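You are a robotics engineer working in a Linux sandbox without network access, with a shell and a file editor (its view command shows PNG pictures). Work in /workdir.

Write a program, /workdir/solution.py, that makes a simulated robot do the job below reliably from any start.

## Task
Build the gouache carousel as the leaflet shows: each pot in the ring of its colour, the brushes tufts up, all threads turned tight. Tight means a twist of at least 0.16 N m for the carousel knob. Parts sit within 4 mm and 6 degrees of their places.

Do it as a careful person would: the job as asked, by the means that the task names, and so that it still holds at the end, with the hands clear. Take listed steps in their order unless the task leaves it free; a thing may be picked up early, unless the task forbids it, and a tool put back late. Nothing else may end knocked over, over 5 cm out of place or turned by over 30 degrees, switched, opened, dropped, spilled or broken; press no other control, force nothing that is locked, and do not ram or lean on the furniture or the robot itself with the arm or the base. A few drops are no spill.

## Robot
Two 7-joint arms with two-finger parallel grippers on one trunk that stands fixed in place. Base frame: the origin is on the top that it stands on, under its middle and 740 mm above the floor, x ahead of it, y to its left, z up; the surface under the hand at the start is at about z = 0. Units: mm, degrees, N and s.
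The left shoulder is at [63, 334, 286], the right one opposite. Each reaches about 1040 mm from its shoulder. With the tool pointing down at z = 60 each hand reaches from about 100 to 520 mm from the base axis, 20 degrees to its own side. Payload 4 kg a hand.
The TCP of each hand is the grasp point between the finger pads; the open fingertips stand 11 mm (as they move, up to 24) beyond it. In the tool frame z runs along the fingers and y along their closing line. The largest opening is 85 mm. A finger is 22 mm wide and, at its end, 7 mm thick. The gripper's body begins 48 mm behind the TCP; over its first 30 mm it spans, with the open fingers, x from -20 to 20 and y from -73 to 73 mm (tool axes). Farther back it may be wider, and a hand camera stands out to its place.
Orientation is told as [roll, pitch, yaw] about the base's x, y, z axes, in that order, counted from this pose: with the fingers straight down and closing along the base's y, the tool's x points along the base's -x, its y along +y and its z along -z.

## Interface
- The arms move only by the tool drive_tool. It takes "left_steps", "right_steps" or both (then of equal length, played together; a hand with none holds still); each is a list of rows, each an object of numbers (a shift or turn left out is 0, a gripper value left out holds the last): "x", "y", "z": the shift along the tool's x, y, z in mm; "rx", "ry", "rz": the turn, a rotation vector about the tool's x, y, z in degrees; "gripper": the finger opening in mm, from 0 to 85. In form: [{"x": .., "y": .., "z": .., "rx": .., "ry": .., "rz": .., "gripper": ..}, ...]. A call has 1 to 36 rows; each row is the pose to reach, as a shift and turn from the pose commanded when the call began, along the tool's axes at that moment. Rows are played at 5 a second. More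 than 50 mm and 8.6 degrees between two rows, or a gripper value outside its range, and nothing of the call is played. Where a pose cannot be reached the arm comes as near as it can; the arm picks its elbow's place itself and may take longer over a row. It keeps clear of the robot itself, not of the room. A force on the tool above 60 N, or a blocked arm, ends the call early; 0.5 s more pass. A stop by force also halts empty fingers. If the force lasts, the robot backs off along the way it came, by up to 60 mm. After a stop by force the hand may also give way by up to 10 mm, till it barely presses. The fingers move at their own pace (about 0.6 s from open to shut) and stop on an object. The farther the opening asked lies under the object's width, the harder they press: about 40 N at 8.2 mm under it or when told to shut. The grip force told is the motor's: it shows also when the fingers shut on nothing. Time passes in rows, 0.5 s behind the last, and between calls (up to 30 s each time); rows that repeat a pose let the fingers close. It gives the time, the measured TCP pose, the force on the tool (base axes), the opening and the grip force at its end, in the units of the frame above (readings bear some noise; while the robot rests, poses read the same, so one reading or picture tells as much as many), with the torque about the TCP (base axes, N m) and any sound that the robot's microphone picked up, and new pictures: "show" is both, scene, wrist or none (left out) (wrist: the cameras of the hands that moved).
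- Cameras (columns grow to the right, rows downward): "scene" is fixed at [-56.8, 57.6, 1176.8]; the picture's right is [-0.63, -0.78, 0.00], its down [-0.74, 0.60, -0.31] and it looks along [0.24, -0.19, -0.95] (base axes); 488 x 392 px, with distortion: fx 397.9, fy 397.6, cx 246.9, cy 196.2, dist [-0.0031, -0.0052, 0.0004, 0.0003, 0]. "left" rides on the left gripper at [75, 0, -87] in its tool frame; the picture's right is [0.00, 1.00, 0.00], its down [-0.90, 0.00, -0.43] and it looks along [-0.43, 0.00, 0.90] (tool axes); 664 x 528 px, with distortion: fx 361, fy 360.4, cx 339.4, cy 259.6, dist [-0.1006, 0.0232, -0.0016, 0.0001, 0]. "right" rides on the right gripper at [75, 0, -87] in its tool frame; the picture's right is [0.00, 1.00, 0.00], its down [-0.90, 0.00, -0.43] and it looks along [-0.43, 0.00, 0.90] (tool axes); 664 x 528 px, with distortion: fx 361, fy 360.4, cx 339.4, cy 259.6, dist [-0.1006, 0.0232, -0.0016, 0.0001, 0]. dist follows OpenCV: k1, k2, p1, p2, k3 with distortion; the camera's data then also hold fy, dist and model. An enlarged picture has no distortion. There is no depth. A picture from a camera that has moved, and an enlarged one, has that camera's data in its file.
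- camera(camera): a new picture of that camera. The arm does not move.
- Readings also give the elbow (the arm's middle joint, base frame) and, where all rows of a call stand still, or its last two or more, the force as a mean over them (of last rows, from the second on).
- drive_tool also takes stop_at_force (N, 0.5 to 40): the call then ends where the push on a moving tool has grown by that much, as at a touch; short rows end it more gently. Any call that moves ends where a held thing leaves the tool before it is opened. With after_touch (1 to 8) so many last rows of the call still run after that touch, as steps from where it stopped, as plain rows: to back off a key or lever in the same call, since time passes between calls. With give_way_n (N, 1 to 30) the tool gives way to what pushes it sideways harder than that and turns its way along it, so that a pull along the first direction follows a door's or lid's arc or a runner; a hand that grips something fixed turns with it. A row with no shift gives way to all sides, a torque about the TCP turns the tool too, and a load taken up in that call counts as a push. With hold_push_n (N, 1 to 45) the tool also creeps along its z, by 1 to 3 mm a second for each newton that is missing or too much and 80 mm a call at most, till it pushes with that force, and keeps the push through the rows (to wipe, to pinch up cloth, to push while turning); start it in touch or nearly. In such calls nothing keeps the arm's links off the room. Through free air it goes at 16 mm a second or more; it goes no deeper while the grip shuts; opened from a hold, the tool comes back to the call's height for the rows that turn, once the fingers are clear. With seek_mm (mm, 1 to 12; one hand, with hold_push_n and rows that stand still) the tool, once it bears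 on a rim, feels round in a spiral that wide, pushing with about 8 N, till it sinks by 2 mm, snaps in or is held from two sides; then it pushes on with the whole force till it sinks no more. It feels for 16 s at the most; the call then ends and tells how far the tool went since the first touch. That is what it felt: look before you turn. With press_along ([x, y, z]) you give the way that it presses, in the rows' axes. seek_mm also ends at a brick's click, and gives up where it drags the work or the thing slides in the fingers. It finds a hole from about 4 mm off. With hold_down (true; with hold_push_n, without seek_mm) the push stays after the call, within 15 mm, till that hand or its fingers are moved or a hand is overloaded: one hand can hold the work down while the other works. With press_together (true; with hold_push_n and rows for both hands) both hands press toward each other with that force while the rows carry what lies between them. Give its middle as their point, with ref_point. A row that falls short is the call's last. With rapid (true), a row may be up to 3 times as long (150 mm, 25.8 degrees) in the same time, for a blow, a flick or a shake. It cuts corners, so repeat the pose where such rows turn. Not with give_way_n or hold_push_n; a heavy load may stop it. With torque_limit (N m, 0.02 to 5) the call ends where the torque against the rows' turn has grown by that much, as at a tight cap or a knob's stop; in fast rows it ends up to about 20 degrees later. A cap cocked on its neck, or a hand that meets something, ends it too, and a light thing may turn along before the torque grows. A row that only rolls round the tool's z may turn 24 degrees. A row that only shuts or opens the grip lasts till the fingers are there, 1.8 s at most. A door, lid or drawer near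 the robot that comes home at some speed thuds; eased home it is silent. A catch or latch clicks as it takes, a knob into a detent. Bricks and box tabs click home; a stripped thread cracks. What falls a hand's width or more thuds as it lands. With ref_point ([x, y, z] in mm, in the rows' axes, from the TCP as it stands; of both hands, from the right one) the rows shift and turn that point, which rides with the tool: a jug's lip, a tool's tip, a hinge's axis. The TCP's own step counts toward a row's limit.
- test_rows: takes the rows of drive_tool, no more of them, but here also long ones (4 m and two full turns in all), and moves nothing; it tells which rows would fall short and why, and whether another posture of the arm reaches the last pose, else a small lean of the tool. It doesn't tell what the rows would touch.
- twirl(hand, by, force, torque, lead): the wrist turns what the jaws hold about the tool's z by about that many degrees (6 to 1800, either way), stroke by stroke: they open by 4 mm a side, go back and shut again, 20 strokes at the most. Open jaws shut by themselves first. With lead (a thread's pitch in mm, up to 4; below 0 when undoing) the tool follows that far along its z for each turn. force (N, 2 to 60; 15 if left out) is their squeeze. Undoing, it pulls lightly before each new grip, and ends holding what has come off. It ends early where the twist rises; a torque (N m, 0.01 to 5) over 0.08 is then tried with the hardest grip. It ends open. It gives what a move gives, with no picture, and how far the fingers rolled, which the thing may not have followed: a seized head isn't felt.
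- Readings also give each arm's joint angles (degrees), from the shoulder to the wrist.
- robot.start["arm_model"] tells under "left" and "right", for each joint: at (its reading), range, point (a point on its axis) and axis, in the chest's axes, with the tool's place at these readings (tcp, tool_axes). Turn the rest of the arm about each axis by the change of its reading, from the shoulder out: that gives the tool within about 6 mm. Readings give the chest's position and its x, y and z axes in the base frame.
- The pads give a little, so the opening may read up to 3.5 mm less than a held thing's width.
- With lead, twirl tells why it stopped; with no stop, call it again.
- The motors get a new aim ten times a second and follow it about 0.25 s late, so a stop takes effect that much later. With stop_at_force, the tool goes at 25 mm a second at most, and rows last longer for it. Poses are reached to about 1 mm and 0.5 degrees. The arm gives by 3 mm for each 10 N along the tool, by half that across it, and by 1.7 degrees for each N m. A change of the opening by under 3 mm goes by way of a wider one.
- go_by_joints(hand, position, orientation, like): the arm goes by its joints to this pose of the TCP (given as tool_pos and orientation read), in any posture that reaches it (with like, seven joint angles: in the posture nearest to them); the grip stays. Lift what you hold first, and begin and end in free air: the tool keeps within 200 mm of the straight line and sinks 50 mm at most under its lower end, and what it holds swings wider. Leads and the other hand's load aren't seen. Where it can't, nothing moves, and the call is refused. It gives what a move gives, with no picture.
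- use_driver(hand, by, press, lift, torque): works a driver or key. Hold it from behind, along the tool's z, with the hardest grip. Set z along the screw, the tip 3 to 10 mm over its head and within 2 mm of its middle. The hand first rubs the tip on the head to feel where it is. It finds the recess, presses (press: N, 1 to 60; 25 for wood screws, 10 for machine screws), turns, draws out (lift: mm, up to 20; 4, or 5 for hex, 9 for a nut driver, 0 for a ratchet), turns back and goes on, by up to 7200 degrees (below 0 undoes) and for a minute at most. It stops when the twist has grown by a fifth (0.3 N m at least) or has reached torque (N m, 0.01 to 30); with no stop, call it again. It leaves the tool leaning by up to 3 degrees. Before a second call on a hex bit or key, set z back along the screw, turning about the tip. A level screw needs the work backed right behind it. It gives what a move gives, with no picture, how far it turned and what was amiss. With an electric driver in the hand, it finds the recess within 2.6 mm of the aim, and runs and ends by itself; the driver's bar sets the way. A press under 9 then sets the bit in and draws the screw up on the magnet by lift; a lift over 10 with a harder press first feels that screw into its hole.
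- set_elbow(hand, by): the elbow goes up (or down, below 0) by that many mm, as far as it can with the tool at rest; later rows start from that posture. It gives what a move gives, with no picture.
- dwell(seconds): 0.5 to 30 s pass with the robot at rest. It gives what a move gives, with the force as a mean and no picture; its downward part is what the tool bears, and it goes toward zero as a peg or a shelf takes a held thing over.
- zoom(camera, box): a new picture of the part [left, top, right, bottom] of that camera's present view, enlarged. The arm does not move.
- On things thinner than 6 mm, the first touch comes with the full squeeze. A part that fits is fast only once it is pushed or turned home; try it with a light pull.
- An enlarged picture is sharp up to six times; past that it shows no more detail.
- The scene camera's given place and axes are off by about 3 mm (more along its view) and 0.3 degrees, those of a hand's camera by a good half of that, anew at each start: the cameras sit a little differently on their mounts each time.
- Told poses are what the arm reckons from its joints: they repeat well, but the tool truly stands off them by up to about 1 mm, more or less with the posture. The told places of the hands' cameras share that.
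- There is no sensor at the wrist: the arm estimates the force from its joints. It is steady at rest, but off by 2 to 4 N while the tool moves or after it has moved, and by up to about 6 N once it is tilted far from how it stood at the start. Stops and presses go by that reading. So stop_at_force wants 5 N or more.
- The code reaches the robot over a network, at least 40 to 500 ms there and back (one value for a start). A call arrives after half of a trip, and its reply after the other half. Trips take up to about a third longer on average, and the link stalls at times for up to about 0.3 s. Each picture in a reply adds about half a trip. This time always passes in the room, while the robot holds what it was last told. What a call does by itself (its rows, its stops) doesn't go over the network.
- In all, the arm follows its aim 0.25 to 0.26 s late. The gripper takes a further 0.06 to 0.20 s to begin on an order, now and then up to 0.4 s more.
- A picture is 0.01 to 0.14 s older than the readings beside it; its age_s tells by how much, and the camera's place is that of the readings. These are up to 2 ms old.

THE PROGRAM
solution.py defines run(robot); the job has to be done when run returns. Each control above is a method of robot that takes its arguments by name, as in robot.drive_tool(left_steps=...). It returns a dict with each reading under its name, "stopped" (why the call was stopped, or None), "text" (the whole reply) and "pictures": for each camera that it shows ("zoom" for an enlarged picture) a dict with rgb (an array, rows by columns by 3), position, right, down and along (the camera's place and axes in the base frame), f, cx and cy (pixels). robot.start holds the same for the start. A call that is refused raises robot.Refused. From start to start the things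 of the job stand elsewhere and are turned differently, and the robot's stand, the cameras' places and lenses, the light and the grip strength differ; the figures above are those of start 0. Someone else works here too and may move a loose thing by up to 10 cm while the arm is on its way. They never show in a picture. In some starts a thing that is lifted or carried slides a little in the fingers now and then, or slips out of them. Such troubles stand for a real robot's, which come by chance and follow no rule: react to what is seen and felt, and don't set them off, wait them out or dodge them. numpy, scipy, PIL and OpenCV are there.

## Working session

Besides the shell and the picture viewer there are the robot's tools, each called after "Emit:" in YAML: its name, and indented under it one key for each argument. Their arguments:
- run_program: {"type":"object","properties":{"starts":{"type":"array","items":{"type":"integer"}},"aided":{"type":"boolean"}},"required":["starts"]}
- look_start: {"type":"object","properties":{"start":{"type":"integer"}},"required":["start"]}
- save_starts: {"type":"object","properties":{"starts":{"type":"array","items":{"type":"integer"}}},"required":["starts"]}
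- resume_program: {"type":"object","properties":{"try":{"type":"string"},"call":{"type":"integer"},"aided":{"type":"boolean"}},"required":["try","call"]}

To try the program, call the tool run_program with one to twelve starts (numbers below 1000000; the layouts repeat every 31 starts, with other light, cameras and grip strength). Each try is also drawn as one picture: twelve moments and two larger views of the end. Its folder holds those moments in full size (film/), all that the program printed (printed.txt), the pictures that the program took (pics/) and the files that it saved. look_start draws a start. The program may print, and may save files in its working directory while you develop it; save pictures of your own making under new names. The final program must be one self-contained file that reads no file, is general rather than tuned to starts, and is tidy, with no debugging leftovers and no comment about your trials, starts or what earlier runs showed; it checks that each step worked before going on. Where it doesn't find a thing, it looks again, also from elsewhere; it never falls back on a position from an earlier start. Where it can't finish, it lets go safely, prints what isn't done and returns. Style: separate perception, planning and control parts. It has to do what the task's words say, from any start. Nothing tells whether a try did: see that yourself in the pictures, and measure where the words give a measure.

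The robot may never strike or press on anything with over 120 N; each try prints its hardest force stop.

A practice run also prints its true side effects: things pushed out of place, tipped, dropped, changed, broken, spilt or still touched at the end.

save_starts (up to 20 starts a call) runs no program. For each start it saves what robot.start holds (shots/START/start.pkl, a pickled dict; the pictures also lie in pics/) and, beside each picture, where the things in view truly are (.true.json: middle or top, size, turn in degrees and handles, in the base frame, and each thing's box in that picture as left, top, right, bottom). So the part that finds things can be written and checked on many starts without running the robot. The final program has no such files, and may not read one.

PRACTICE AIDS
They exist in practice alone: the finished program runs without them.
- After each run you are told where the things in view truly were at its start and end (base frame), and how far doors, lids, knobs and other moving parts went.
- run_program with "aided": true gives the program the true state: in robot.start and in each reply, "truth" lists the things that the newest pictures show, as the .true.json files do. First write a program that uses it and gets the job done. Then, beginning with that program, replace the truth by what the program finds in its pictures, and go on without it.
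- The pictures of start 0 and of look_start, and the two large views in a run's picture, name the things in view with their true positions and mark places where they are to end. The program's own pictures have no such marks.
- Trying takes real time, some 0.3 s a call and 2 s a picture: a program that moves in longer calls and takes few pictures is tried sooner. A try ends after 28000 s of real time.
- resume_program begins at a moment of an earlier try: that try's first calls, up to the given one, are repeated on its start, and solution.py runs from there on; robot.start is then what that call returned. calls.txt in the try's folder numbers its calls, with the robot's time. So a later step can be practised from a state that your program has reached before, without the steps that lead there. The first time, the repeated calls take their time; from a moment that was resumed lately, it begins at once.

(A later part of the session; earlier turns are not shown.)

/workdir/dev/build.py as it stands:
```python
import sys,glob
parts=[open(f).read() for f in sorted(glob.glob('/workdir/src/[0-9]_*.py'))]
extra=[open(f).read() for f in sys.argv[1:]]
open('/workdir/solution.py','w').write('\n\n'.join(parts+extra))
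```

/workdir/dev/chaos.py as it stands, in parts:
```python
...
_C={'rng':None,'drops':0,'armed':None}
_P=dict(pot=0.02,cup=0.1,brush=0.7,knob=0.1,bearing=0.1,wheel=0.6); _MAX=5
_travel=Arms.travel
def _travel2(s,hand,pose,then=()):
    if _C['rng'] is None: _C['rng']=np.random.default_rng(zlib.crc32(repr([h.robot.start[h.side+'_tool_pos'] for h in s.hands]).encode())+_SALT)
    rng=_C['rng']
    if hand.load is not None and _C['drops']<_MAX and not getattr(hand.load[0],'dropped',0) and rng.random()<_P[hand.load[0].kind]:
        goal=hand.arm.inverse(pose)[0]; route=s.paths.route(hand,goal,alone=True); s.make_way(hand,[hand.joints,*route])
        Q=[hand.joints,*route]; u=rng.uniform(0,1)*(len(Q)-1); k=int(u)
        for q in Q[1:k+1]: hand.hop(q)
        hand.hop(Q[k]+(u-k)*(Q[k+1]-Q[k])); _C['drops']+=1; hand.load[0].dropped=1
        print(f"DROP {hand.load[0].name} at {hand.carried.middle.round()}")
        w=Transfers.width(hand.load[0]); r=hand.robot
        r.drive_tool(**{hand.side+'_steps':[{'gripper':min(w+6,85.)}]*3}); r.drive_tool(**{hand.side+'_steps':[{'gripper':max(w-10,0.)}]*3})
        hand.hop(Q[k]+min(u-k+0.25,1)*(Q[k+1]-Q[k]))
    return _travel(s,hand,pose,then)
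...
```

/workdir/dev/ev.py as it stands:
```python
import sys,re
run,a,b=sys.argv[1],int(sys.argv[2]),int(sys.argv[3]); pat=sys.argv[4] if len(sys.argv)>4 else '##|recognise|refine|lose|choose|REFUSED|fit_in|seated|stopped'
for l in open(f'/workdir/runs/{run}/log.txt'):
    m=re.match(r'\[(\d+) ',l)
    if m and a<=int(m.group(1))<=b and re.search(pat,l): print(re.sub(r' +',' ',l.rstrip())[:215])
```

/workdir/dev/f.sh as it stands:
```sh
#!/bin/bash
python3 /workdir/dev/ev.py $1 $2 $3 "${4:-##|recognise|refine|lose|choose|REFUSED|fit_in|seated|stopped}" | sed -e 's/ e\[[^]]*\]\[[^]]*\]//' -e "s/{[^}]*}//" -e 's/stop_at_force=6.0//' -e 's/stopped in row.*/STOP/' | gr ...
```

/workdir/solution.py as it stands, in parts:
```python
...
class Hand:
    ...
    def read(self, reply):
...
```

```bash
cd /workdir && python3 - <<'E'
s=open('dev/chaos.py').read()
s=s.replace("u=rng.uniform(0,1)*(len(Q)-1); k=int(u)","u=len(Q)-1-rng.uniform(0.001,0.06); k=int(u)")
s=s.replace("_P=dict(pot=0.02,cup=0.1,brush=0.7,knob=0.1,bearing=0.1,wheel=0.6); _MAX=5","_P=dict(pot=0.06,cup=0.15,brush=0.8,knob=0.3,bearing=0.3,wheel=0.3); _MAX=6")
s=s.replace("rng.random()<_P[hand.load[0].kind]:","rng.random()<_P[hand.load[0].kind] and s.room.world.base.pose is not None and np.hypot(*(pose.p-s.room.world.base.pose.p)[:2])<135:")
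open('dev/chaos_end.py','w').write(s)
E
python3 dev/build.py dev/log.py dev/chaos_end.py && python3 -c "import ast;ast.parse(open('solution.py').read())" && OMP_NUM_THREADS=1 python3 dev/t13.py 3 | cut -c1-300
```

```text
3 bea:l23 tur*:l5 cob*:l3 umb*:l1 gre*:r10/12 whe:l11 kno:r6 cup:r14 cup:r15/12 sca:r24/24 ora:r9 gol:r17/12 lem:r8 tur:l10 cob:l6 vio:r24/24 ros:r46/36 whi:l32/24 bla:l13 umb:l5 gre:r26/24 bru:r44/80 bru:r85/65 bru:r87/65 {'hops': 105, 'len': 6566, 'over': 1843, 'in': 808, 'off': 0} 20 s
```

Emit:
run_program:
  starts: [11,2,6,24]
  aided: true

```text
start 11: the program ran to its end; ended at 409 s after 155 calls; force stops 0; side effects: none; picture: runs/021_start11/film.png
truly, at the start (base frame, mm): bearing ring middle [125.0, 23.0, 5.0], turned 171.0 degrees; paint wheel middle [517.0, 266.0, 25.0], turned -94.0 degrees; small lemon gouache pot middle [440.0, -420.0, 20.0], turned 96.0 degrees; small gold gouache pot middle [317.0, -302.0, 20.0], turned -34.0 degrees; small orange gouache pot middle [258.0, -296.0, 20.0], turned 105.0 degrees; small scarlet gouache pot middle [212.0, -229.0, 20.0], turned 174.0 degrees; small rose gouache pot middle [575.0, -569.0, 20.0], turned -175.0 degrees; small violet gouache pot middle [148.0, -139.0, 20.0], turned 123.0 degrees; small cobalt gouache pot middle [228.0, -409.0, 20.0], turned 1.0 degrees; small turquoise gouache pot middle [299.0, -429.0, 20.0], turned -80.0 degrees; small green gouache pot middle [207.0, -84.0, 20.0], turned 95.0 degrees; small umber gouache pot middle [339.0, -544.0, 20.0], turned 17.0 degrees; small black gouache pot middle [222.0, -578.0, 20.0], turned 8.0 degrees; small white gouache pot middle [467.0, -184.0, 20.0], turned -74.0 degrees; rinsing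 cup middle [485.0, -257.0, 20.0], turned -90.0 degrees; rinsing cup middle [48.0, -175.0, 20.0], turned 174.0 degrees
truly, at the end (base frame, mm): bearing ring middle [239.0, -102.0, 12.0], turned 56.0 degrees; paint wheel middle [517.0, 266.0, 25.0], turned -94.0 degrees; small lemon gouache pot middle [440.0, -420.0, 20.0], turned 96.0 degrees; small gold gouache pot middle [317.0, -302.0, 20.0], turned -34.0 degrees; small orange gouache pot middle [258.0, -296.0, 20.0], turned 105.0 degrees; small scarlet gouache pot middle [212.0, -229.0, 20.0], turned 174.0 degrees; small rose gouache pot middle [575.0, -569.0, 20.0], turned -175.0 degrees; small violet gouache pot middle [148.0, -139.0, 20.0], turned 123.0 degrees; small cobalt gouache pot middle [228.0, -409.0, 20.0], turned 1.0 degrees; small turquoise gouache pot middle [299.0, -429.0, 20.0], turned -80.0 degrees; small green gouache pot middle [207.0, -74.0, 20.0], turned 103.0 degrees; small black gouache pot middle [222.0, -578.0, 20.0], turned 8.0 degrees; small white gouache pot middle [467.0, -184.0, 20.0], turned -74.0 degrees; rinsing cup middle [485.0, -257.0, 20.0], turned -90.0 degrees; rinsing cup middle [48.0, -175.0, 20.0], turned 174.0 degrees; gouache brush middle [265.0, 182.0, 16.0], turned 5.0 degrees
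[52] DROP bearing ring at [ 328. -113.  124.]
[55] Trouble: the bearing ring slipped out of the fingers
[74] Trouble: the fingers shut to 44 mm on the bearing ring
[95] Trouble: the bearing ring slipped out of the fingers
[128] Trouble: the fingers shut to 44 mm on the bearing ring
[153] Giving up: the bearing ring was not found
[155] Not done: the bearing ring is not in its place; the wheel is not in its place; the knob is not in its place; the rinsing cup is not in its place; the rinsing cup is not in its place; the scarlet pot is not in its place; the orange pot is not in its place; the gold pot is not in its place; the lemon pot is not in its place; the turquoise pot is not in its place; the cobalt pot is not in its place; the violet pot is not in its place; the rose pot is not in its place; the white pot is not in its place; the black pot is not in its place; the umber pot is not in its place; the green pot is not in its place; the brush is not in its place; the brush is not in its place; the brush is not in its place; the knob is not tight
calls 155 t 408.7 cpu 84

start 2: the program ran to its end; ended at 1382 s after 614 calls; force stops 0; side effects: none; picture: runs/021_start2/film.png
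truly, at the start (base frame, mm): bearing ring middle [51.0, 194.0, 5.0], turned -141.0 degrees; paint wheel middle [527.0, 303.0, 25.0], turned 129.0 degrees; small lemon gouache pot middle [241.0, -343.0, 20.0], turned 44.0 degrees; small gold gouache pot middle [173.0, 12.0, 20.0], turned 104.0 degrees; small orange gouache pot middle [456.0, 49.0, 20.0], turned -139.0 degrees; small scarlet gouache pot middle [495.0, -134.0, 20.0], turned -118.0 degrees; small rose gouache pot middle [440.0, -463.0, 20.0], turned -96.0 degrees; small violet gouache pot middle [219.0, -432.0, 20.0], turned 50.0 degrees; small cobalt gouache pot middle [520.0, -427.0, 20.0], turned 73.0 degrees; small turquoise gouache pot middle [62.0, -214.0, 20.0], turned -84.0 degrees; small green gouache pot middle [347.0, -352.0, 20.0], turned 146.0 degrees; small umber gouache pot middle [470.0, -48.0, 20.0], turned -77.0 degrees; small black gouache pot middle [160.0, -234.0, 20.0], turned -98.0 degrees; small white gouache pot middle [170.0, -170.0, 20.0], turned -15.0 degrees; rinsing cup middle [146.0, -68.0, 20.0], turned -79.0 degrees; rinsing cup middle [126.0, -423.0, 20.0], turned 158.0 degrees
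truly, at the end (base frame, mm): paint wheel middle [335.0, -15.0, 49.0], turned -2.0 degrees; small lemon gouache pot middle [339.0, 90.0, 50.0], turned 75.0 degrees; small gold gouache pot middle [392.0, 74.0, 50.0], turned 85.0 degrees; small orange gouache pot middle [430.0, 35.0, 50.0], turned -139.0 degrees; small scarlet gouache pot middle [442.0, -19.0, 50.0], turned -119.0 degrees; small rose gouache pot middle [426.0, -71.0, 50.0], turned -58.0 degrees; small violet gouache pot middle [385.0, -108.0, 50.0], turned 120.0 degrees; small cobalt gouache pot middle [332.0, -120.0, 50.0], turned 113.0 degrees; small turquoise gouache pot middle [278.0, -105.0, 50.0], turned 67.0 degrees; small green gouache pot middle [242.0, -64.0, 50.0], turned -145.0 degrees; small umber gouache pot middle [230.0, -10.0, 50.0], turned -47.0 degrees; small black gouache pot middle [246.0, 41.0, 50.0], turned -98.0 degrees; small white gouache pot middle [286.0, 79.0, 50.0], turned 15.0 degrees; rinsing cup middle [377.0, -46.0, 50.0], turned -49.0 degrees; rinsing cup middle [291.0, -43.0, 50.0], turned 17.0 degrees; gouache brush middle [299.0, 31.0, 119.0], turned -163.0 degrees
[129] DROP knob at [334. -13. 147.]
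[132] Trouble: the knob slipped out of the fingers
[482] DROP brush at [336.  43. 186.]
[487] Trouble: the brush was not seen clearly in the hand
[520] DROP brush at [337.  44. 182.]
[525] Trouble: the brush was not seen clearly in the hand
calls 614 t 1381.7 cpu 93

start 6: the program ran to its end; ended at 1702 s after 735 calls; force stops 0; side effects: none; picture: runs/021_start6/film.png
truly, at the start (base frame, mm): bearing ring middle [140.0, 114.0, 5.0], turned 125.0 degrees; paint wheel middle [518.0, 443.0, 25.0], turned 77.0 degrees; small gold gouache pot middle [426.0, -45.0, 20.0], turned 112.0 degrees; small orange gouache pot middle [255.0, -93.0, 20.0], turned -88.0 degrees; small rose gouache pot middle [209.0, -247.0, 20.0], turned -180.0 degrees; small violet gouache pot middle [402.0, -147.0, 20.0], turned 115.0 degrees; small cobalt gouache pot middle [481.0, 34.0, 20.0], turned -166.0 degrees; small turquoise gouache pot middle [340.0, -260.0, 20.0], turned 173.0 degrees; small green gouache pot middle [311.0, -406.0, 20.0], turned -102.0 degrees; small umber gouache pot middle [471.0, 152.0, 20.0], turned -85.0 degrees; small black gouache pot middle [251.0, -26.0, 20.0], turned 96.0 degrees; small white gouache pot middle [336.0, -119.0, 20.0], turned -25.0 degrees; rinsing cup middle [441.0, -299.0, 20.0], turned -21.0 degrees; rinsing cup middle [476.0, -148.0, 20.0], turned -44.0 degrees; gouache brush middle [185.0, 360.0, 16.0], turned 10.0 degrees; gouache brush middle [222.0, 366.0, 16.0], turned 10.0 degrees
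truly, at the end (base frame, mm): paint wheel middle [335.0, 85.0, 49.0], turned 7.0 degrees; small lemon gouache pot middle [323.0, 191.0, 50.0], turned -167.0 degrees; small gold gouache pot middle [378.0, 182.0, 50.0], turned 125.0 degrees; small orange gouache pot middle [421.0, 149.0, 50.0], turned -76.0 degrees; small scarlet gouache pot middle [441.0, 97.0, 50.0], turned 168.0 degrees; small rose gouache pot middle [433.0, 43.0, 50.0], turned -169.0 degrees; small violet gouache pot middle [399.0, 0.0, 50.0], turned 136.0 degrees; small cobalt gouache pot middle [347.0, -21.0, 50.0], turned 174.0 degrees; small turquoise gouache pot middle [294.0, -12.0, 50.0], turned -146.0 degrees; small green gouache pot middle [251.0, 22.0, 50.0], turned -12.0 degrees; small umber gouache pot middle [230.0, 73.0, 50.0], turned -55.0 degrees; small black gouache pot middle [239.0, 127.0, 50.0], turned 96.0 degrees; small white gouache pot middle [272.0, 170.0, 50.0], turned 5.0 degrees; rinsing cup middle [297.0, 51.0, 50.0], turned 25.0 degrees; rinsing cup middle [381.0, 60.0, 50.0], turned -43.0 degrees; gouache brush middle [367.0, 133.0, 119.0], turned 45.0 degrees
[109] DROP wheel at [334.  84. 135.]
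[112] Trouble: the wheel slipped out of the fingers
[134] DROP knob at [323.  80. 146.]
[137] Trouble: the knob slipped out of the fingers
[256] DROP rinsing cup at [385.  51. 121.]
[259] Trouble: the rinsing cup slipped out of the fingers
[318] Trouble: the gold pot is not where it was
[344] DROP gold pot at [382. 184. 121.]
[347] Trouble: the gold pot slipped out of the fingers
[574] DROP brush at [368. 135. 182.]
[579] Trouble: the brush was not seen clearly in the hand
[615] Trouble: the brush is not where it was
[639] DROP brush at [367. 133. 182.]
[644] Trouble: the brush was not seen clearly in the hand
[691] Trouble: there is no room to put the brush down
calls 735 t 1701.8 cpu 168

start 24: the program ran to its end; ended at 1505 s after 671 calls; force stops 0; side effects: none; picture: runs/021_start24/film.png
truly, at the start (base frame, mm): bearing ring middle [237.0, 42.0, 5.0], turned 49.0 degrees; paint wheel middle [518.0, 167.0, 25.0], turned 17.0 degrees; small lemon gouache pot middle [252.0, -405.0, 20.0], turned 154.0 degrees; small gold gouache pot middle [143.0, -199.0, 20.0], turned -15.0 degrees; small orange gouache pot middle [400.0, -302.0, 20.0], turned 70.0 degrees; small scarlet gouache pot middle [192.0, -74.0, 20.0], turned 110.0 degrees; small rose gouache pot middle [359.0, -489.0, 20.0], turned -31.0 degrees; small violet gouache pot middle [207.0, -255.0, 20.0], turned -66.0 degrees; small cobalt gouache pot middle [437.0, -235.0, 20.0], turned -70.0 degrees; small turquoise gouache pot middle [274.0, -483.0, 20.0], turned 170.0 degrees; small green gouache pot middle [565.0, -491.0, 20.0], turned 55.0 degrees; small umber gouache pot middle [202.0, -198.0, 20.0], turned 98.0 degrees; small black gouache pot middle [298.0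, -311.0, 20.0], turned 78.0 degrees; small white gouache pot middle [470.0, -339.0, 20.0], turned 143.0 degrees; rinsing cup middle [487.0, -153.0, 20.0], turned -170.0 degrees; rinsing cup middle [478.0, -59.0, 20.0], turned -147.0 degrees
truly, at the end (base frame, mm): paint wheel middle [335.0, -115.0, 49.0], turned 1.0 degrees; small lemon gouache pot middle [333.0, -9.0, 50.0], turned 152.0 degrees; small gold gouache pot middle [386.0, -24.0, 50.0], turned -23.0 degrees; small orange gouache pot middle [426.0, -61.0, 50.0], turned 111.0 degrees; small scarlet gouache pot middle [441.0, -114.0, 50.0], turned 111.0 degrees; small rose gouache pot middle [428.0, -167.0, 50.0], turned 19.0 degrees; small violet gouache pot middle [389.0, -207.0, 50.0], turned -27.0 degrees; small cobalt gouache pot middle [336.0, -222.0, 50.0], turned -79.0 degrees; small turquoise gouache pot middle [283.0, -207.0, 50.0], turned -118.0 degrees; small green gouache pot middle [245.0, -170.0, 50.0], turned 144.0 degrees; small umber gouache pot middle [229.0, -117.0, 50.0], turned 168.0 degrees; small black gouache pot middle [243.0, -64.0, 50.0], turned 69.0 degrees; small white gouache pot middle [281.0, -24.0, 50.0], turned -168.0 degrees; rinsing cup middle [378.0, -145.0, 50.0], turned -179.0 degrees; rinsing cup middle [292.0, -146.0, 50.0], turned 165.0 degrees; gouache brush middle [334.0, -58.0, 119.0], turned 120.0 degrees
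[52] DROP bearing ring at [ 333. -115.  125.]
[55] Trouble: the bearing ring slipped out of the fingers
[305] DROP lemon pot at [332.  -5. 120.]
[308] Trouble: the lemon pot slipped out of the fingers
[512] DROP brush at [334. -55. 182.]
[521] Trouble: the brush stopped 35.9 mm short of its place
[527] Trouble: the brush stopped 33.5 mm short of its place
[529] Trouble: the brush was not seen clearly in the hand
[577] DROP brush at [371. -69. 182.]
[582] Trouble: the brush was not seen clearly in the hand
[632] Trouble: the brush is not where it was
calls 671 t 1505.0 cpu 124
```

```bash
cd /workdir && for d in runs/021_*; do echo == $d; grep -E "knob resists|carousel is built|Giving up|Going on" $d/log.txt | cut -c1-100; done; dev/f.sh 021_start11 52 155 "##|fit_in|refine|lose|recognise|choose|gripper" 190 | head -64
```

```text
== runs/021_start11
[153 402s] ## Giving up: the bearing ring was not found
== runs/021_start2
[181 528s] ## The knob resists with 0.33 N m and is down tight
[614 1382s] ## The carousel is built.
== runs/021_start24
[185 543s] ## The knob resists with 0.71 N m and is down tight
[671 1505s] ## The carousel is built.
== runs/021_start6
[225 667s] ## The knob resists with 0.42 N m and is down tight
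[735 1702s] ## The carousel is built.
[52 141s] ## DROP bearing ring at [ 328. -113. 124.]
[53 142s] drive l 3x -> [330.3, -116.0, 143.4] F [-0.9, 0.1, 0.1] Tz -0.25 w 60.5 0.1
[54 144s] drive l 3x -> [330.3, -116.0, 143.4] F [-0.8, 0.5, 0.1] Tz -0.21 w 44.3 0.1
[55 144s] ## Trouble: the bearing ring slipped out of the fingers
[56 146s] drive l 2x -> [336.1, -117.8, 143.6] F [-1.0, 0.1, -0.5] Tz -0.2 w 85.3 0.1
[60 153s] recognise bearing ring n1 at [ 237.01 -117.74 19.13] -> mid [ 235.49 -113.34 6.19] axis [ 0.01 0.01 -1. ] merit 1.40 lead 0.32 truth [('bearing ring', [236.0, -113.0, 12.0])]
[63 161s] recognise bearing ring n2 at [ 235.49 -113.34 6.19] -> mid [ 235.36 -113.57 5.44] axis [ 0.09 0.04 -1. ] merit 1.16 lead 1.16 truth [('bearing ring', [236.0, -113.0, 12.0])]
[66 168s] recognise bearing ring n3 at [ 235.36 -113.57 5.44] -> mid [ 233.88 -112.69 15.07] axis [ 0.44 0.13 -0.89] merit 1.10 lead 1.10 truth [('bearing ring', [236.0, -113.0, 12.0])]
[66 168s] choose cost 41 lean 19/15 opening 67.0
[66 168s] ## The left hand takes the bearing ring to: on the base
[67 179s] drive l 2x -> [426.8, 230.6, 329.7] F [-0.7, 0.4, -0.9] Tz -0.24 w 67.3 0.1 cpu9.4
[70 187s] refine [ 236.1 -110.17 10.64] truth [[236.0, -113.0, 12.0]] mid [ 233.87 -110.79 15.07]
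[72 190s] refine [ 236.46 -111.67 10.64] truth [[236.0, -113.0, 12.0]] mid [ 234.21 -112.24 15.07]
[74 194s] drive l 3x -> [234.0, -118.2, 34.3] F [-0.8, 0.1, 0.6] Tz -0.1 w 44.3 0.3
[74 194s] lose bearing ring [ 234.21 -112.24 15.07] pick
[74 194s] ## Trouble: the fingers shut to 44 mm on the bearing ring
[77 200s] drive l 2x -> [227.0, -136.9, 101.0] F [-0.1, -0.3, 0.4] Tz -0.08 w 85.3 0.0
[81 206s] recognise bearing ring n1 at [ 241.84 -114.55 20. ] -> mid [ 238.79 -107.68 10.61] axis [-0.22 0.02 0.98] merit 1.44 lead 0.86 truth [('bearing ring', [239.0, -108.0, 12.0])]
[84 217s] recognise bearing ring n2 at [ 238.79 -107.68 10.61] -> mid [ 238.57 -108.04 6.57] axis [ 0.1 -0.03 -0.99] merit 1.07 lead 1.07 truth [('bearing ring', [239.0, -108.0, 12.0])]
[87 226s] recognise bearing ring n3 at [ 238.57 -108.04 6.57] -> mid [ 237.1 -106.96 16.29] axis [-0.47 0.02 0.88] merit 1.00 lead 1.00 truth [('bearing ring', [239.0, -108.0, 12.0])]
[87 226s] choose cost 40 lean 5/33 opening 67.0
[87 226s] ## The right hand takes the bearing ring to: on the base
[88 238s] drive r 2x -> [263.5, -87.5, 108.5] F [-1.0, 1.7, -1.3] Tz -0.05 w 67.3 0.1 cpu10.7
[90 241s] refine [ 239.9 -105.85 11.88] truth [[239.0, -108.0, 12.0]] mid [ 237.53 -105.77 16.29]
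[92 244s] refine [ 239.63 -105.78 11.88] truth [[239.0, -108.0, 12.0]] mid [ 237.26 -105.77 16.29]
[94 248s] drive r 3x -> [236.1, -106.3, 37.1] F [-0.5, -0.7, 4.4] Tz -0.18 w 51.5 17.9
[94 248s] lose bearing ring [ 237.26 -105.77 16.29] pick
[95 249s] ## Trouble: the bearing ring slipped out of the fingers
[98 255s] drive r 2x -> [236.5, -107.5, 110.6] F [-0.3, 1.3, -1.1] Tz -0.16 w 85.3 0.1
[103 267s] recognise bearing ring n1 at [ 243.36 -106.63 19.99] -> mid [ 241.62 -100.84 26.9 ] axis [ 0.79 -0.2 -0.59] merit 0.79 lead 0.24 truth [('bearing ring', [239.0, -102.0, 12.0])]
[105 272s] recognise bearing ring n2 at [ 241.62 -100.84 26.9 ] -> mid [ 237.93 -101.62 10.59] axis [-0.22 0.05 -0.97] merit 1.23 lead 0.66 truth [('bearing ring', [239.0, -102.0, 12.0])]
[110 285s] lose violet pot [ 147.8 -138.46 20. ] update
[110 285s] recognise bearing ring n3 at [ 237.93 -101.62 10.59] -> mid [ 236.77 -101.08 16.19] axis [ 0.17 -0.23 -0.96] merit 1.09 lead 1.09 truth [('bearing ring', [239.0, -102.0, 12.0])]
[114 295s] recognise violet pot n1 at [ 147.78 -139.97 16.99] -> mid [ 148.95 -140.14 20.48] axis [-0.05 0.08 1. ] merit 1.73 lead 0.85 truth [('small violet gouache pot', [148.0, -139.0, 20
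[117 304s] recognise violet pot n2 at [ 148.95 -140.14 20.48] -> mid [ 148.61 -138.45 20.12] axis [-0.03 -0.02 1. ] merit 1.62 lead 0.79 truth [('small violet gouache pot', [148.0, -139.0, 2
[120 312s] recognise violet pot n3 at [ 148.61 -138.45 20.12] -> mid [ 148.1 -138.18 19.85] axis [ 0.01 -0.02 1. ] merit 1.45 lead 0.73 truth [('small violet gouache pot', [148.0, -139.0, 20
[120 312s] choose cost 38 lean 31/15 opening 67.0
[120 312s] ## The right hand takes the bearing ring to: on the base
[121 326s] drive r 2x -> [176.2, -138.1, 116.9] F [-0.8, 0.0, -0.4] Tz -0.09 w 67.3 0.1 cpu12.6
[124 333s] refine [237.87 -97.9 11.39] truth [[239.0, -102.0, 12.0]] mid [237.02 -96.76 16.19]
[126 336s] refine [236.33 -92.66 11.39] truth [[239.0, -102.0, 12.0]] mid [235.49 -91.52 16.19]
[128 340s] drive r 3x -> [229.5, -84.8, 33.2] F [1.4, 0.8, 1.5] Tz -0.23 w 44.3 0.0
[128 340s] lose bearing ring [235.49 -91.52 16.19] pick
[128 340s] ## Trouble: the fingers shut to 44 mm on the bearing ring
[131 346s] drive r 2x -> [231.8, -82.2, 103.3] F [-1.3, 0.4, 0.6] Tz 0.08 w 85.3 0.1
[134 353s] lose green pot [203.71 -80.05 20. ] update
[136 357s] recognise bearing ring n1 at [ 238.19 -105.84 19.98] -> mid [ 238.92 -101.6 10.44] axis [ 0.21 -0.03 -0.98] merit 1.60 lead 1.60 truth [('bearing ring', [239.0, -102.0, 12.0])]
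[139 365s] recognise bearing ring n2 at [ 238.92 -101.6 10.44] -> mid [ 238.81 -101.68 8.29] axis [ 0.16 -0.03 -0.99] merit 1.30 lead 1.30 truth [('bearing ring', [239.0, -102.0, 12.0])]
[142 373s] recognise bearing ring n3 at [ 238.81 -101.68 8.29] -> mid [ 237.13 -100.85 15.54] axis [ 0.45 0.03 -0.89] merit 1.12 lead 1.12 truth [('bearing ring', [239.0, -102.0, 12.0])]
[147 385s] recognise green pot n1 at [207.19 -72.36 16.97] -> mid [206.52 -73.08 19.82] axis [ 0.02 -0.03 1. ] merit 1.70 lead 0.93 truth [('small green gouache pot', [207.0, -74.0, 20.0])]
[150 394s] recognise green pot n2 at [206.52 -73.08 19.82] -> mid [206.32 -73.63 19.44] axis [0.02 0. 1. ] merit 1.44 lead 0.85 truth [('small green gouache pot', [207.0, -74.0, 20.0])]
[153 402s] lose bearing ring [ 237.47 -103.37 15.54] update
[153 402s] recognise green pot n3 at [206.32 -73.63 19.44] -> mid [207. -73.54 20.02] axis [-0.01 -0. 1. ] merit 1.32 lead 0.70 truth [('small green gouache pot', [207.0, -74.0, 20.0])]
[153 402s] ## Giving up: the bearing ring was not found
[155 409s] ## Not done: the bearing ring is not in its place; the wheel is not in its place; the knob is not in its place; the rinsing cup is not in its place; the rinsing cup is not in its 
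```

```bash
cd /workdir && wc -l src/*.py && cat src/1_model.py
```

```text
   338 src/1_model.py
   802 src/2_perception.py
   667 src/3_planning.py
   245 src/4_control.py
   416 src/5_job.py
  2468 total
"""Builds the gouache carousel with two arms.

Parts of this file: model (what the parts and the robot look like), perception
(pictures to poses), planning (grasps, views and paths), control (moving a hand)
and the job itself. Lengths are in mm and angles in degrees unless a name says
otherwise.
"""
import contextlib
import copy
import functools
import itertools
import math
from collections import namedtuple

import cv2
import numpy as np
from scipy.spatial.transform import Rotation

# =============================================================================
# Model
# =============================================================================

X, Y, UP = np.eye(3)


class Trouble(Exception):
    """A step did not work out; it may be tried again after a new look."""


class Slipped(Trouble):
    """The held thing has left the fingers."""


class NoWay(Trouble):
    """No free pose or path was found."""


class Impasse(Trouble):
    """As things stand, it is of no use to try the step again."""


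def unit(v):
    v = np.asarray(v, float)
    return v / np.maximum(np.linalg.norm(v, axis=-1, keepdims=True), 1e-9)


def heading(angle):
    a = np.radians(angle)
    return np.stack([np.cos(a), np.sin(a), np.zeros_like(a)], -1)


def azimuth(v):
    return np.degrees(np.arctan2(v[..., 1], v[..., 0]))


def angle_between(a, b):
    return np.degrees(np.arccos(np.clip((unit(a) * unit(b)).sum(-1), -1, 1)))


def turn(axis, angle):
    """Rotation matrices about one axis, for one angle or for an array of them."""
    x, y, z = unit(axis)
    k = np.array([[0, -z, y], [z, 0, -x], [-y, x, 0]])
    a = np.radians(np.asarray(angle, float))[..., None, None]
    return np.eye(3) + np.sin(a) * k + (1 - np.cos(a)) * (k @ k)


def swing(a, b):
    """The least rotation that takes direction a to direction b."""
    axis = np.cross(a, b)
    if np.linalg.norm(axis) < 1e-9:
        axis = np.cross(a, [0.8, 0.6, 0.0])
    return turn(axis, angle_between(a, b))


class Pose:
    """A place and three axes (the columns of R); both may be stacks of poses."""

    def __init__(self, p, R=None):
        self.p = np.array(p, float)
        self.R = np.eye(3) if R is None else np.array(R, float)

    def __matmul__(self, other):
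        return Pose(self.p + (self.R @ other.p[..., None])[..., 0], self.R @ other.R)

    def __getitem__(self, index):
        return Pose(self.p[index], self.R[index])

    def inverse(self):
        back = np.swapaxes(self.R, -1, -2)
        return Pose(-(back @ self.p[..., None])[..., 0], back)

    def apply(self, points):
        points = np.asarray(points, float)
        if points.ndim == 1:
            return self.p + self.R @ points
        return self.p[..., None, :] + points @ np.swapaxes(self.R, -1, -2)

    def shifted(self, by):
        return Pose(self.p + by, self.R)

    def raised(self, by):
        return self.shifted(by * UP)

    @property
    def axis(self):
        return self.R[..., 2]


def tool_axes(yaw, tilt=0.0):
    """Fingers down with the camera towards yaw, then the tips leant to the camera's side."""
    return turn(UP, yaw) @ np.diag([1.0, -1.0, -1.0]) @ turn(Y, tilt)


# The parts. Each has its origin in the middle of its foot and z along its axis.
POT_RADIUS, POT_HEIGHT = 17.0, 40.0
CUP_RADIUS, CUP_HEIGHT = 21.0, 40.0
KNOB_RADIUS, KNOB_NECK, KNOB_HEIGHT, THREAD_PITCH = 19.0, 18.0, 36.0, 1.25
TIGHT_TWIST = 0.16
BEARING_RADIUS, BEARING_HEIGHT = 27.0, 10.0
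BASE_RADIUS, BASE_HEIGHT, SPINDLE_SHOULDER, SPINDLE_TOP = 75.0, 14.0, 74.0, 86.0
WHEEL_RADIUS, WHEEL_FLOOR, HUB_RADIUS, HUB_HEIGHT = 130.0, 6.0, 20.0, 50.0
WHEEL_LEVEL = BASE_HEIGHT + BEARING_HEIGHT
BRUSH_RADIUS, BRUSH_HANDLE, BRUSH_LENGTH = 4.5, 126.0, 180.0
RACK_LENGTH, RACK_WIDTH, RACK_PLATE, RACK_PITCH, BRUSH_ON_RACK = 164.0, 114.0, 4.0, 38.0, 16.0
LEAFLET_WIDTH, LEAFLET_DEPTH, LEAFLET_HEIGHT = 425.0, 144.0, 268.0
TABLE_LENGTH, TABLE_DEPTH = 1200.0, 810.0

# The wheel's seats in its own frame: middle, outer radius and height of the rim.
RING_COLOURS = ("scarlet", "orange", "gold", "lemon", "white", "black",
                "umber", "green", "turquoise", "cobalt", "violet", "rose")
SEATS = {colour: (106.0 * heading(30.0 * i), 21.5, 19.0) for i, colour in enumerate(RING_COLOURS)}
SEATS.update({f"cup ring {i}": (52.0 * heading(a), 25.5, 16.0) for i, a in enumerate((215.0, 325.0))})
SEATS.update({f"tube {i}": (58.0 * heading(a), 9.0, 42.0) for i, a in enumerate((90.0, 50.0, 130.0))})
CUP_SEATS = [name for name in SEATS if name.startswith("cup")]
TUBES = [name for name in SEATS if name.startswith("tube")]
# The seats on the spindle, each with its height over the table.
SPINDLE_SEATS = {"on the base": BASE_HEIGHT, "on the bearing": WHEEL_LEVEL, "on the thread": SPINDLE_SHOULDER}
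POT_ORDER = ("scarlet", "orange", "gold", "lemon", "turquoise", "cobalt",
             "violet", "rose", "white", "black", "umber", "green")

# Solids as cylinders along the part's z: (x, y, radius, from, to).
SOLIDS = {
    "pot": [(0, 0, POT_RADIUS, 0, POT_HEIGHT)],
    "cup": [(0, 0, CUP_RADIUS, 0, CUP_HEIGHT)],
    "knob": [(0, 0, KNOB_RADIUS, 0, KNOB_HEIGHT)],
    "bearing": [(0, 0, BEARING_RADIUS, 0, BEARING_HEIGHT)],
    "base": [(0, 0, BASE_RADIUS, 0, BASE_HEIGHT), (0, 0, 6.0, 0, SPINDLE_TOP)],
    "wheel": [(0, 0, WHEEL_RADIUS, 0, WHEEL_FLOOR), (0, 0, HUB_RADIUS, 0, HUB_HEIGHT)]
    + [(at[0], at[1], radius, 0, rim) for at, radius, rim in SEATS.values()],
    "brush": [(0, 0, BRUSH_RADIUS, 0, BRUSH_LENGTH)],
    "rack": [(x, y, 6.5, 0, 19.0) for x in (26.0, 126.0) for y in range(-45, 46, 6)],
}

# Edges that a picture can show. Circles are (x, y, radius, z, sort); the sort tells from
# where one is seen sharply. Walls are (radius, z, radius, z) and show as two side lines.
CIRCLES = {
    "pot": [(0, 0, 16.8, 39.5, "top"), (0, 0, 16.9, 29, "band"), (0, 0, 16.2, 10.5, "band"), (0, 0, 16.1, 2.3, "band"),
            (0, 0, 15.7, 0.3, "sole")],
    "cup": [(0, 0, 21, 40, "rim"), (0, 0, 19, 40, "mouth"), (0, 0, 20.8, 0.5, "foot")],
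    "knob": [(0, 0, 18.2, 32, "top"), (0, 0, 18.2, KNOB_NECK, "foot"), (0, 0, 12.3, 0, "foot"), (0, 0, 14.5, 36, "crown")],
    "bearing": [(0, 0, 27.1, 10, "top"), (0, 0, 27.1, 0, "skirt"), (0, 0, 6.4, 8.5, "mouth")],
    "base": [(0, 0, 74.8, 12, "top"), (0, 0, 74.8, 0, "foot")],
    "wheel": [(0, 0, HUB_RADIUS, HUB_HEIGHT, "rim")]
    + [(at[0], at[1], radius, rim, "top") for at, radius, rim in SEATS.values()]
    + [(at[0], at[1], radius, WHEEL_FLOOR, "band") for at, radius, rim in SEATS.values()]
    + [(*SEATS[name][0][:2], 16.7, 17.5, "mouth") for name in RING_COLOURS]
    + [(*SEATS[name][0][:2], 21.6, 14.2, "mouth") for name in CUP_SEATS],
    "brush": [(0, 0, 3.0, 0.3, "foot"), (0, 0, 4.45, BRUSH_HANDLE, "band"), (0, 0, 3.7, 152, "band")],
}
WALLS = {
    "pot": [(17, 30, 17, 39), (16.2, 3, 16.2, 24)],
    "cup": [(21, 2, 21, 38)],
    "knob": [(18.2, 19, 18.2, 31), (12.2, 1, 12.2, 8)],
    "brush": [(3, 0.5, 4.2, 2.5), (4.45, 4, 4.45, 124), (3.8, 153, 4.4, 159), (4.4, 161, 3.1, 169), (3, 170, 0.8, 179)],
}

# Skins as shapes turned round (x, y): rows of radius, z and the paint from there on (None for the part's own).
SKINS = {
    "pot": [(0, 0, [(0, 0, "white"), (16, 0, "white"), (16.2, 2.3, None), (16.2, 10.5, "white"), (16.2, 29, None),
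                    (17, 29, None), (17, 40, None), (0, 40, None)])],
    "cup": [(0, 0, [(0, 0, "glaze"), (21, 0, "glaze"), (21, 40, "glaze"), (19, 40, None), (0, 40, None)])],
    "knob": [(0, 0, [(0, 0, None), (12.2, 0, None), (12.2, 18, None), (18.5, 18, None), (18.5, 32, None),
                     (14.5, 36, None), (0, 36, None)])],
    "bearing": [(0, 0, [(6.4, 0, None), (27, 0, None), (27, 10, None), (6.4, 10, None)])],
    "base": [(0, 0, [(75, 0, None), (75, 14, None), (6, 14, None)]),
             (0, 0, [(6, 14, "steel"), (6, SPINDLE_TOP, "steel"), (0, SPINDLE_TOP, None)])],
    "wheel": [(0, 0, [(WHEEL_RADIUS, 0, None), (WHEEL_RADIUS, WHEEL_FLOOR, None), (HUB_RADIUS, WHEEL_FLOOR, None)]),
              (0, 0, [(HUB_RADIUS, WHEEL_FLOOR, "beech"), (HUB_RADIUS, HUB_HEIGHT, "beech"), (7, HUB_HEIGHT, None)])]
    + [(at[0], at[1], [(r, z, name if name in RING_COLOURS else "beech") for r, z in
                       ((radius, WHEEL_FLOOR), (radius, rim), (radius - 4.5, rim), (radius - 4.5, WHEEL_FLOOR))])
       for name, (at, radius, rim) in SEATS.items()],
    "brush": [(0, 0, [(4.5, 0, None), (4.5, BRUSH_HANDLE, "steel"), (3.7, 152, "umber"), (4.4, 160, "umber"), (1, 179, None)])],
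    "rack": [(x, y, [(32, RACK_PLATE, "white"), (0, RACK_PLATE, None)]) for x in (26, 76, 126) for y in (-25, 25)],
}

# Colours without glare, in a light in which the table looks like WOOD.
WOOD = np.array([160.0, 130.0, 92.0])
PAINTS = {
    "scarlet": (186, 42, 40), "orange": (212, 96, 42), "gold": (184, 136, 44), "lemon": (210, 188, 42),
    "white": (216, 205, 192), "black": (42, 42, 42), "umber": (100, 62, 42), "green": (48, 130, 52),
    "turquoise": (36, 140, 138), "cobalt": (44, 64, 152), "violet": (104, 50, 132), "rose": (210, 104, 132),
    "knob": (152, 42, 38), "cup": (40, 56, 62), "bearing": (190, 175, 144), "base": (44, 44, 46),
    "brush": (36, 84, 66), "wheel": (104, 106, 108), "glaze": (124, 156, 168), "steel": (170, 164, 152),
    "beech": (190, 155, 110), "wood": tuple(WOOD),
}
PAINT_NAMES = list(PAINTS)
Skin = namedtuple("Skin", "points normals areas paints shapes")


@functools.lru_cache(maxsize=None)
def skin(kind, paint, step):
    """Points about a step apart on a part, each with its normal, its area, its paint and the number of its shape."""
    rings = []
    for shape, (x, y, rows) in enumerate(SKINS[kind]):
        for (r0, z0, name), (r1, z1, _) in zip(rows, rows[1:]):
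            length = math.hypot(r1 - r0, z1 - z0)
            count = max(1, round(length / step))
            for share in (np.arange(count) + 0.5) / count:
                radius = r0 + share * (r1 - r0)
                around = max(6, round(2 * math.pi * radius / step))
                out = heading((np.arange(around) + 0.38 * len(rings)) * 360.0 / around)
                rings.append(([x, y, z0 + share * (z1 - z0)] + radius * out, ((z1 - z0) * out + (r0 - r1) * UP) / length,
                              np.full(around, 2 * math.pi * radius * length / count / around),
                              np.full(around, PAINT_NAMES.index(name or paint)), np.full(around, shape)))
    return Skin(*(np.concatenate(column) for column in zip(*rings)))


class Thing:
    """One part: its pose (None while it is unknown or in a hand) and, once built in, its seat."""

    def __init__(self, kind, name=None, seats=(), paint=None, pose=None):
        self.kind, self.name, self.seats, self.paint = kind, name or kind, seats, paint or kind
        self.pose = pose
        self.seat = None
        self.last_seen = None

    def at(self, pose):
        """A stand-in for this part at another pose."""
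        return Thing(self.kind, self.name, self.seats, self.paint, pose)

    def lose(self):
        if self.pose is not None:
            self.last_seen, self.pose, self.seat = self.middle, None, None

    @property
    def lost(self):
        """Whether it has gone from where it was seen, and so may now lie in any way."""
        return self.pose is None and self.last_seen is not None

    @property
    def radius(self):
        return SOLIDS[self.kind][0][2]

    @property
    def height(self):
        return max(solid[4] for solid in SOLIDS[self.kind])

    @property
    def middle(self):
        return self.pose.apply([0, 0, self.height / 2])

    @property
    def upright(self):
        return self.pose.axis[2] > 0.94

    @property
    def standing(self):
        """Whether it stands squarely on the table."""
        return self.pose.axis[2] > 0.9999 and abs(self.pose.p[2]) < 0.1

    @property
    def lowest(self):
        """The height of its lowest point."""
        x, y, radius, low, high = SOLIDS[self.kind][0]
        return self.pose.apply([[x, y, low], [x, y, high]])[:, 2].min() - radius * math.hypot(*self.pose.axis[:2])

    def flipped(self):
        """A stand-in turned end for end."""
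        return self.at(self.pose @ Pose(self.height * UP, turn(X, 180)))

    def squared(self):
        """A stand-in turned about its middle till it stands or lies squarely."""
        axis = turn(UP, azimuth(self.pose.axis)) @ turn(Y, 90 * round(angle_between(self.pose.axis, UP) / 90)) @ UP
        return self.at(Pose(self.middle - self.height / 2 * axis, swing(self.pose.axis, axis) @ self.pose.R))

    def balls(self):
        """Balls (x, y, z, radius) in the part's frame that together stand for its skin."""
        out = []
        for x, y, radius, low, high in SOLIDS[self.kind]:
            size = min(radius, (high - low) / 2, 8.0)
            count = max(1, min(24, int((radius - size) * 2 * math.pi / 12)))
            for z in np.linspace(low + size, high - size, max(1, int((high - low) / 12))):
                for offset in (radius - size) * heading(np.arange(count) * 360.0 / count):
                    out.append((x + offset[0], y + offset[1], z, size))
        return np.array(out)


# The hand, in the tool's frame.
CAMERA_SLANT = 25.5
CAMERA_MOUNT = Pose([75.0, 0.0, -87.0], turn(Y, -CAMERA_SLANT) @ turn(UP, 90))
FULL_OPENING, FINGER_WIDTH = 85.0, 22.0


def placed(balls, pose):
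    """Balls (x, y, z, radius) taken from a pose's own frame to the outer one."""
    return np.column_stack([pose.apply(balls[:, :3]), balls[:, 3]])


def finger_reach(opening):
    """How far the fingertips stand beyond the TCP at this opening."""
    return math.sqrt(57.15 ** 2 - (opening / 2 - 5.2) ** 2) - 32.3


def hand_balls(opening):
    """Balls (x, y, z, radius) that together stand for the hand at this opening."""
    tip, half = finger_reach(opening), opening / 2
    out = []
    for side in (-1, 1):
        out += [(x, side * (half + 3.5), tip - z, 3.5)
                for x in (-7.5, 0, 7.5) for z in (3.5, 10, 17, 25, 34)]
        out += [(x, side * (half + y), tip - 1.5, 1.5) for x in (-9.5, 9.5) for y in (1.5, 5.5)]
        out += [(x, side * (half + 10), tip - z, 4.2) for x in (-4, 4) for z in (10, 17, 25, 34)]
        knuckle = np.array([half + 27, tip - 51])
        crank = np.array([56.5 + opening * 0.085, -62 - opening * 0.26])
        for x in (-7, 7):
            out += [(x, side * (half + y), tip - 47, 8) for y in (9, 19)]
            out += [(x, side * y, z, 8) for y, z in np.linspace(knuckle, crank, 5)]
        for y, z in np.linspace([half + 9, tip - 53], [13, -72], 3):
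            out += [(x, side * y, z, 7.5) for x in (-12, 12)]
        out += [(0, side * 8, -67, 20), (0, side * 24, -82, 20)]
        out += [(x, side * 14, -53, 6) for x in (-14, 14)]
        out += [(-42, side * 7, z, 15) for z in (-94, -108)]
        out += [(82, side * 4, -98, 20), (60, side * 28, -150, 21)]
    out += [(50, 0, -114, 10), (60, 0, -150, 21)]
    out += [(x, y, -108, 12) for x, y, _ in 27 * heading(np.arange(8) * 45.0)]
    out += [(0, 0, -z, 40) for z in range(135, 290, 30)]
    return np.array(out, float)
```

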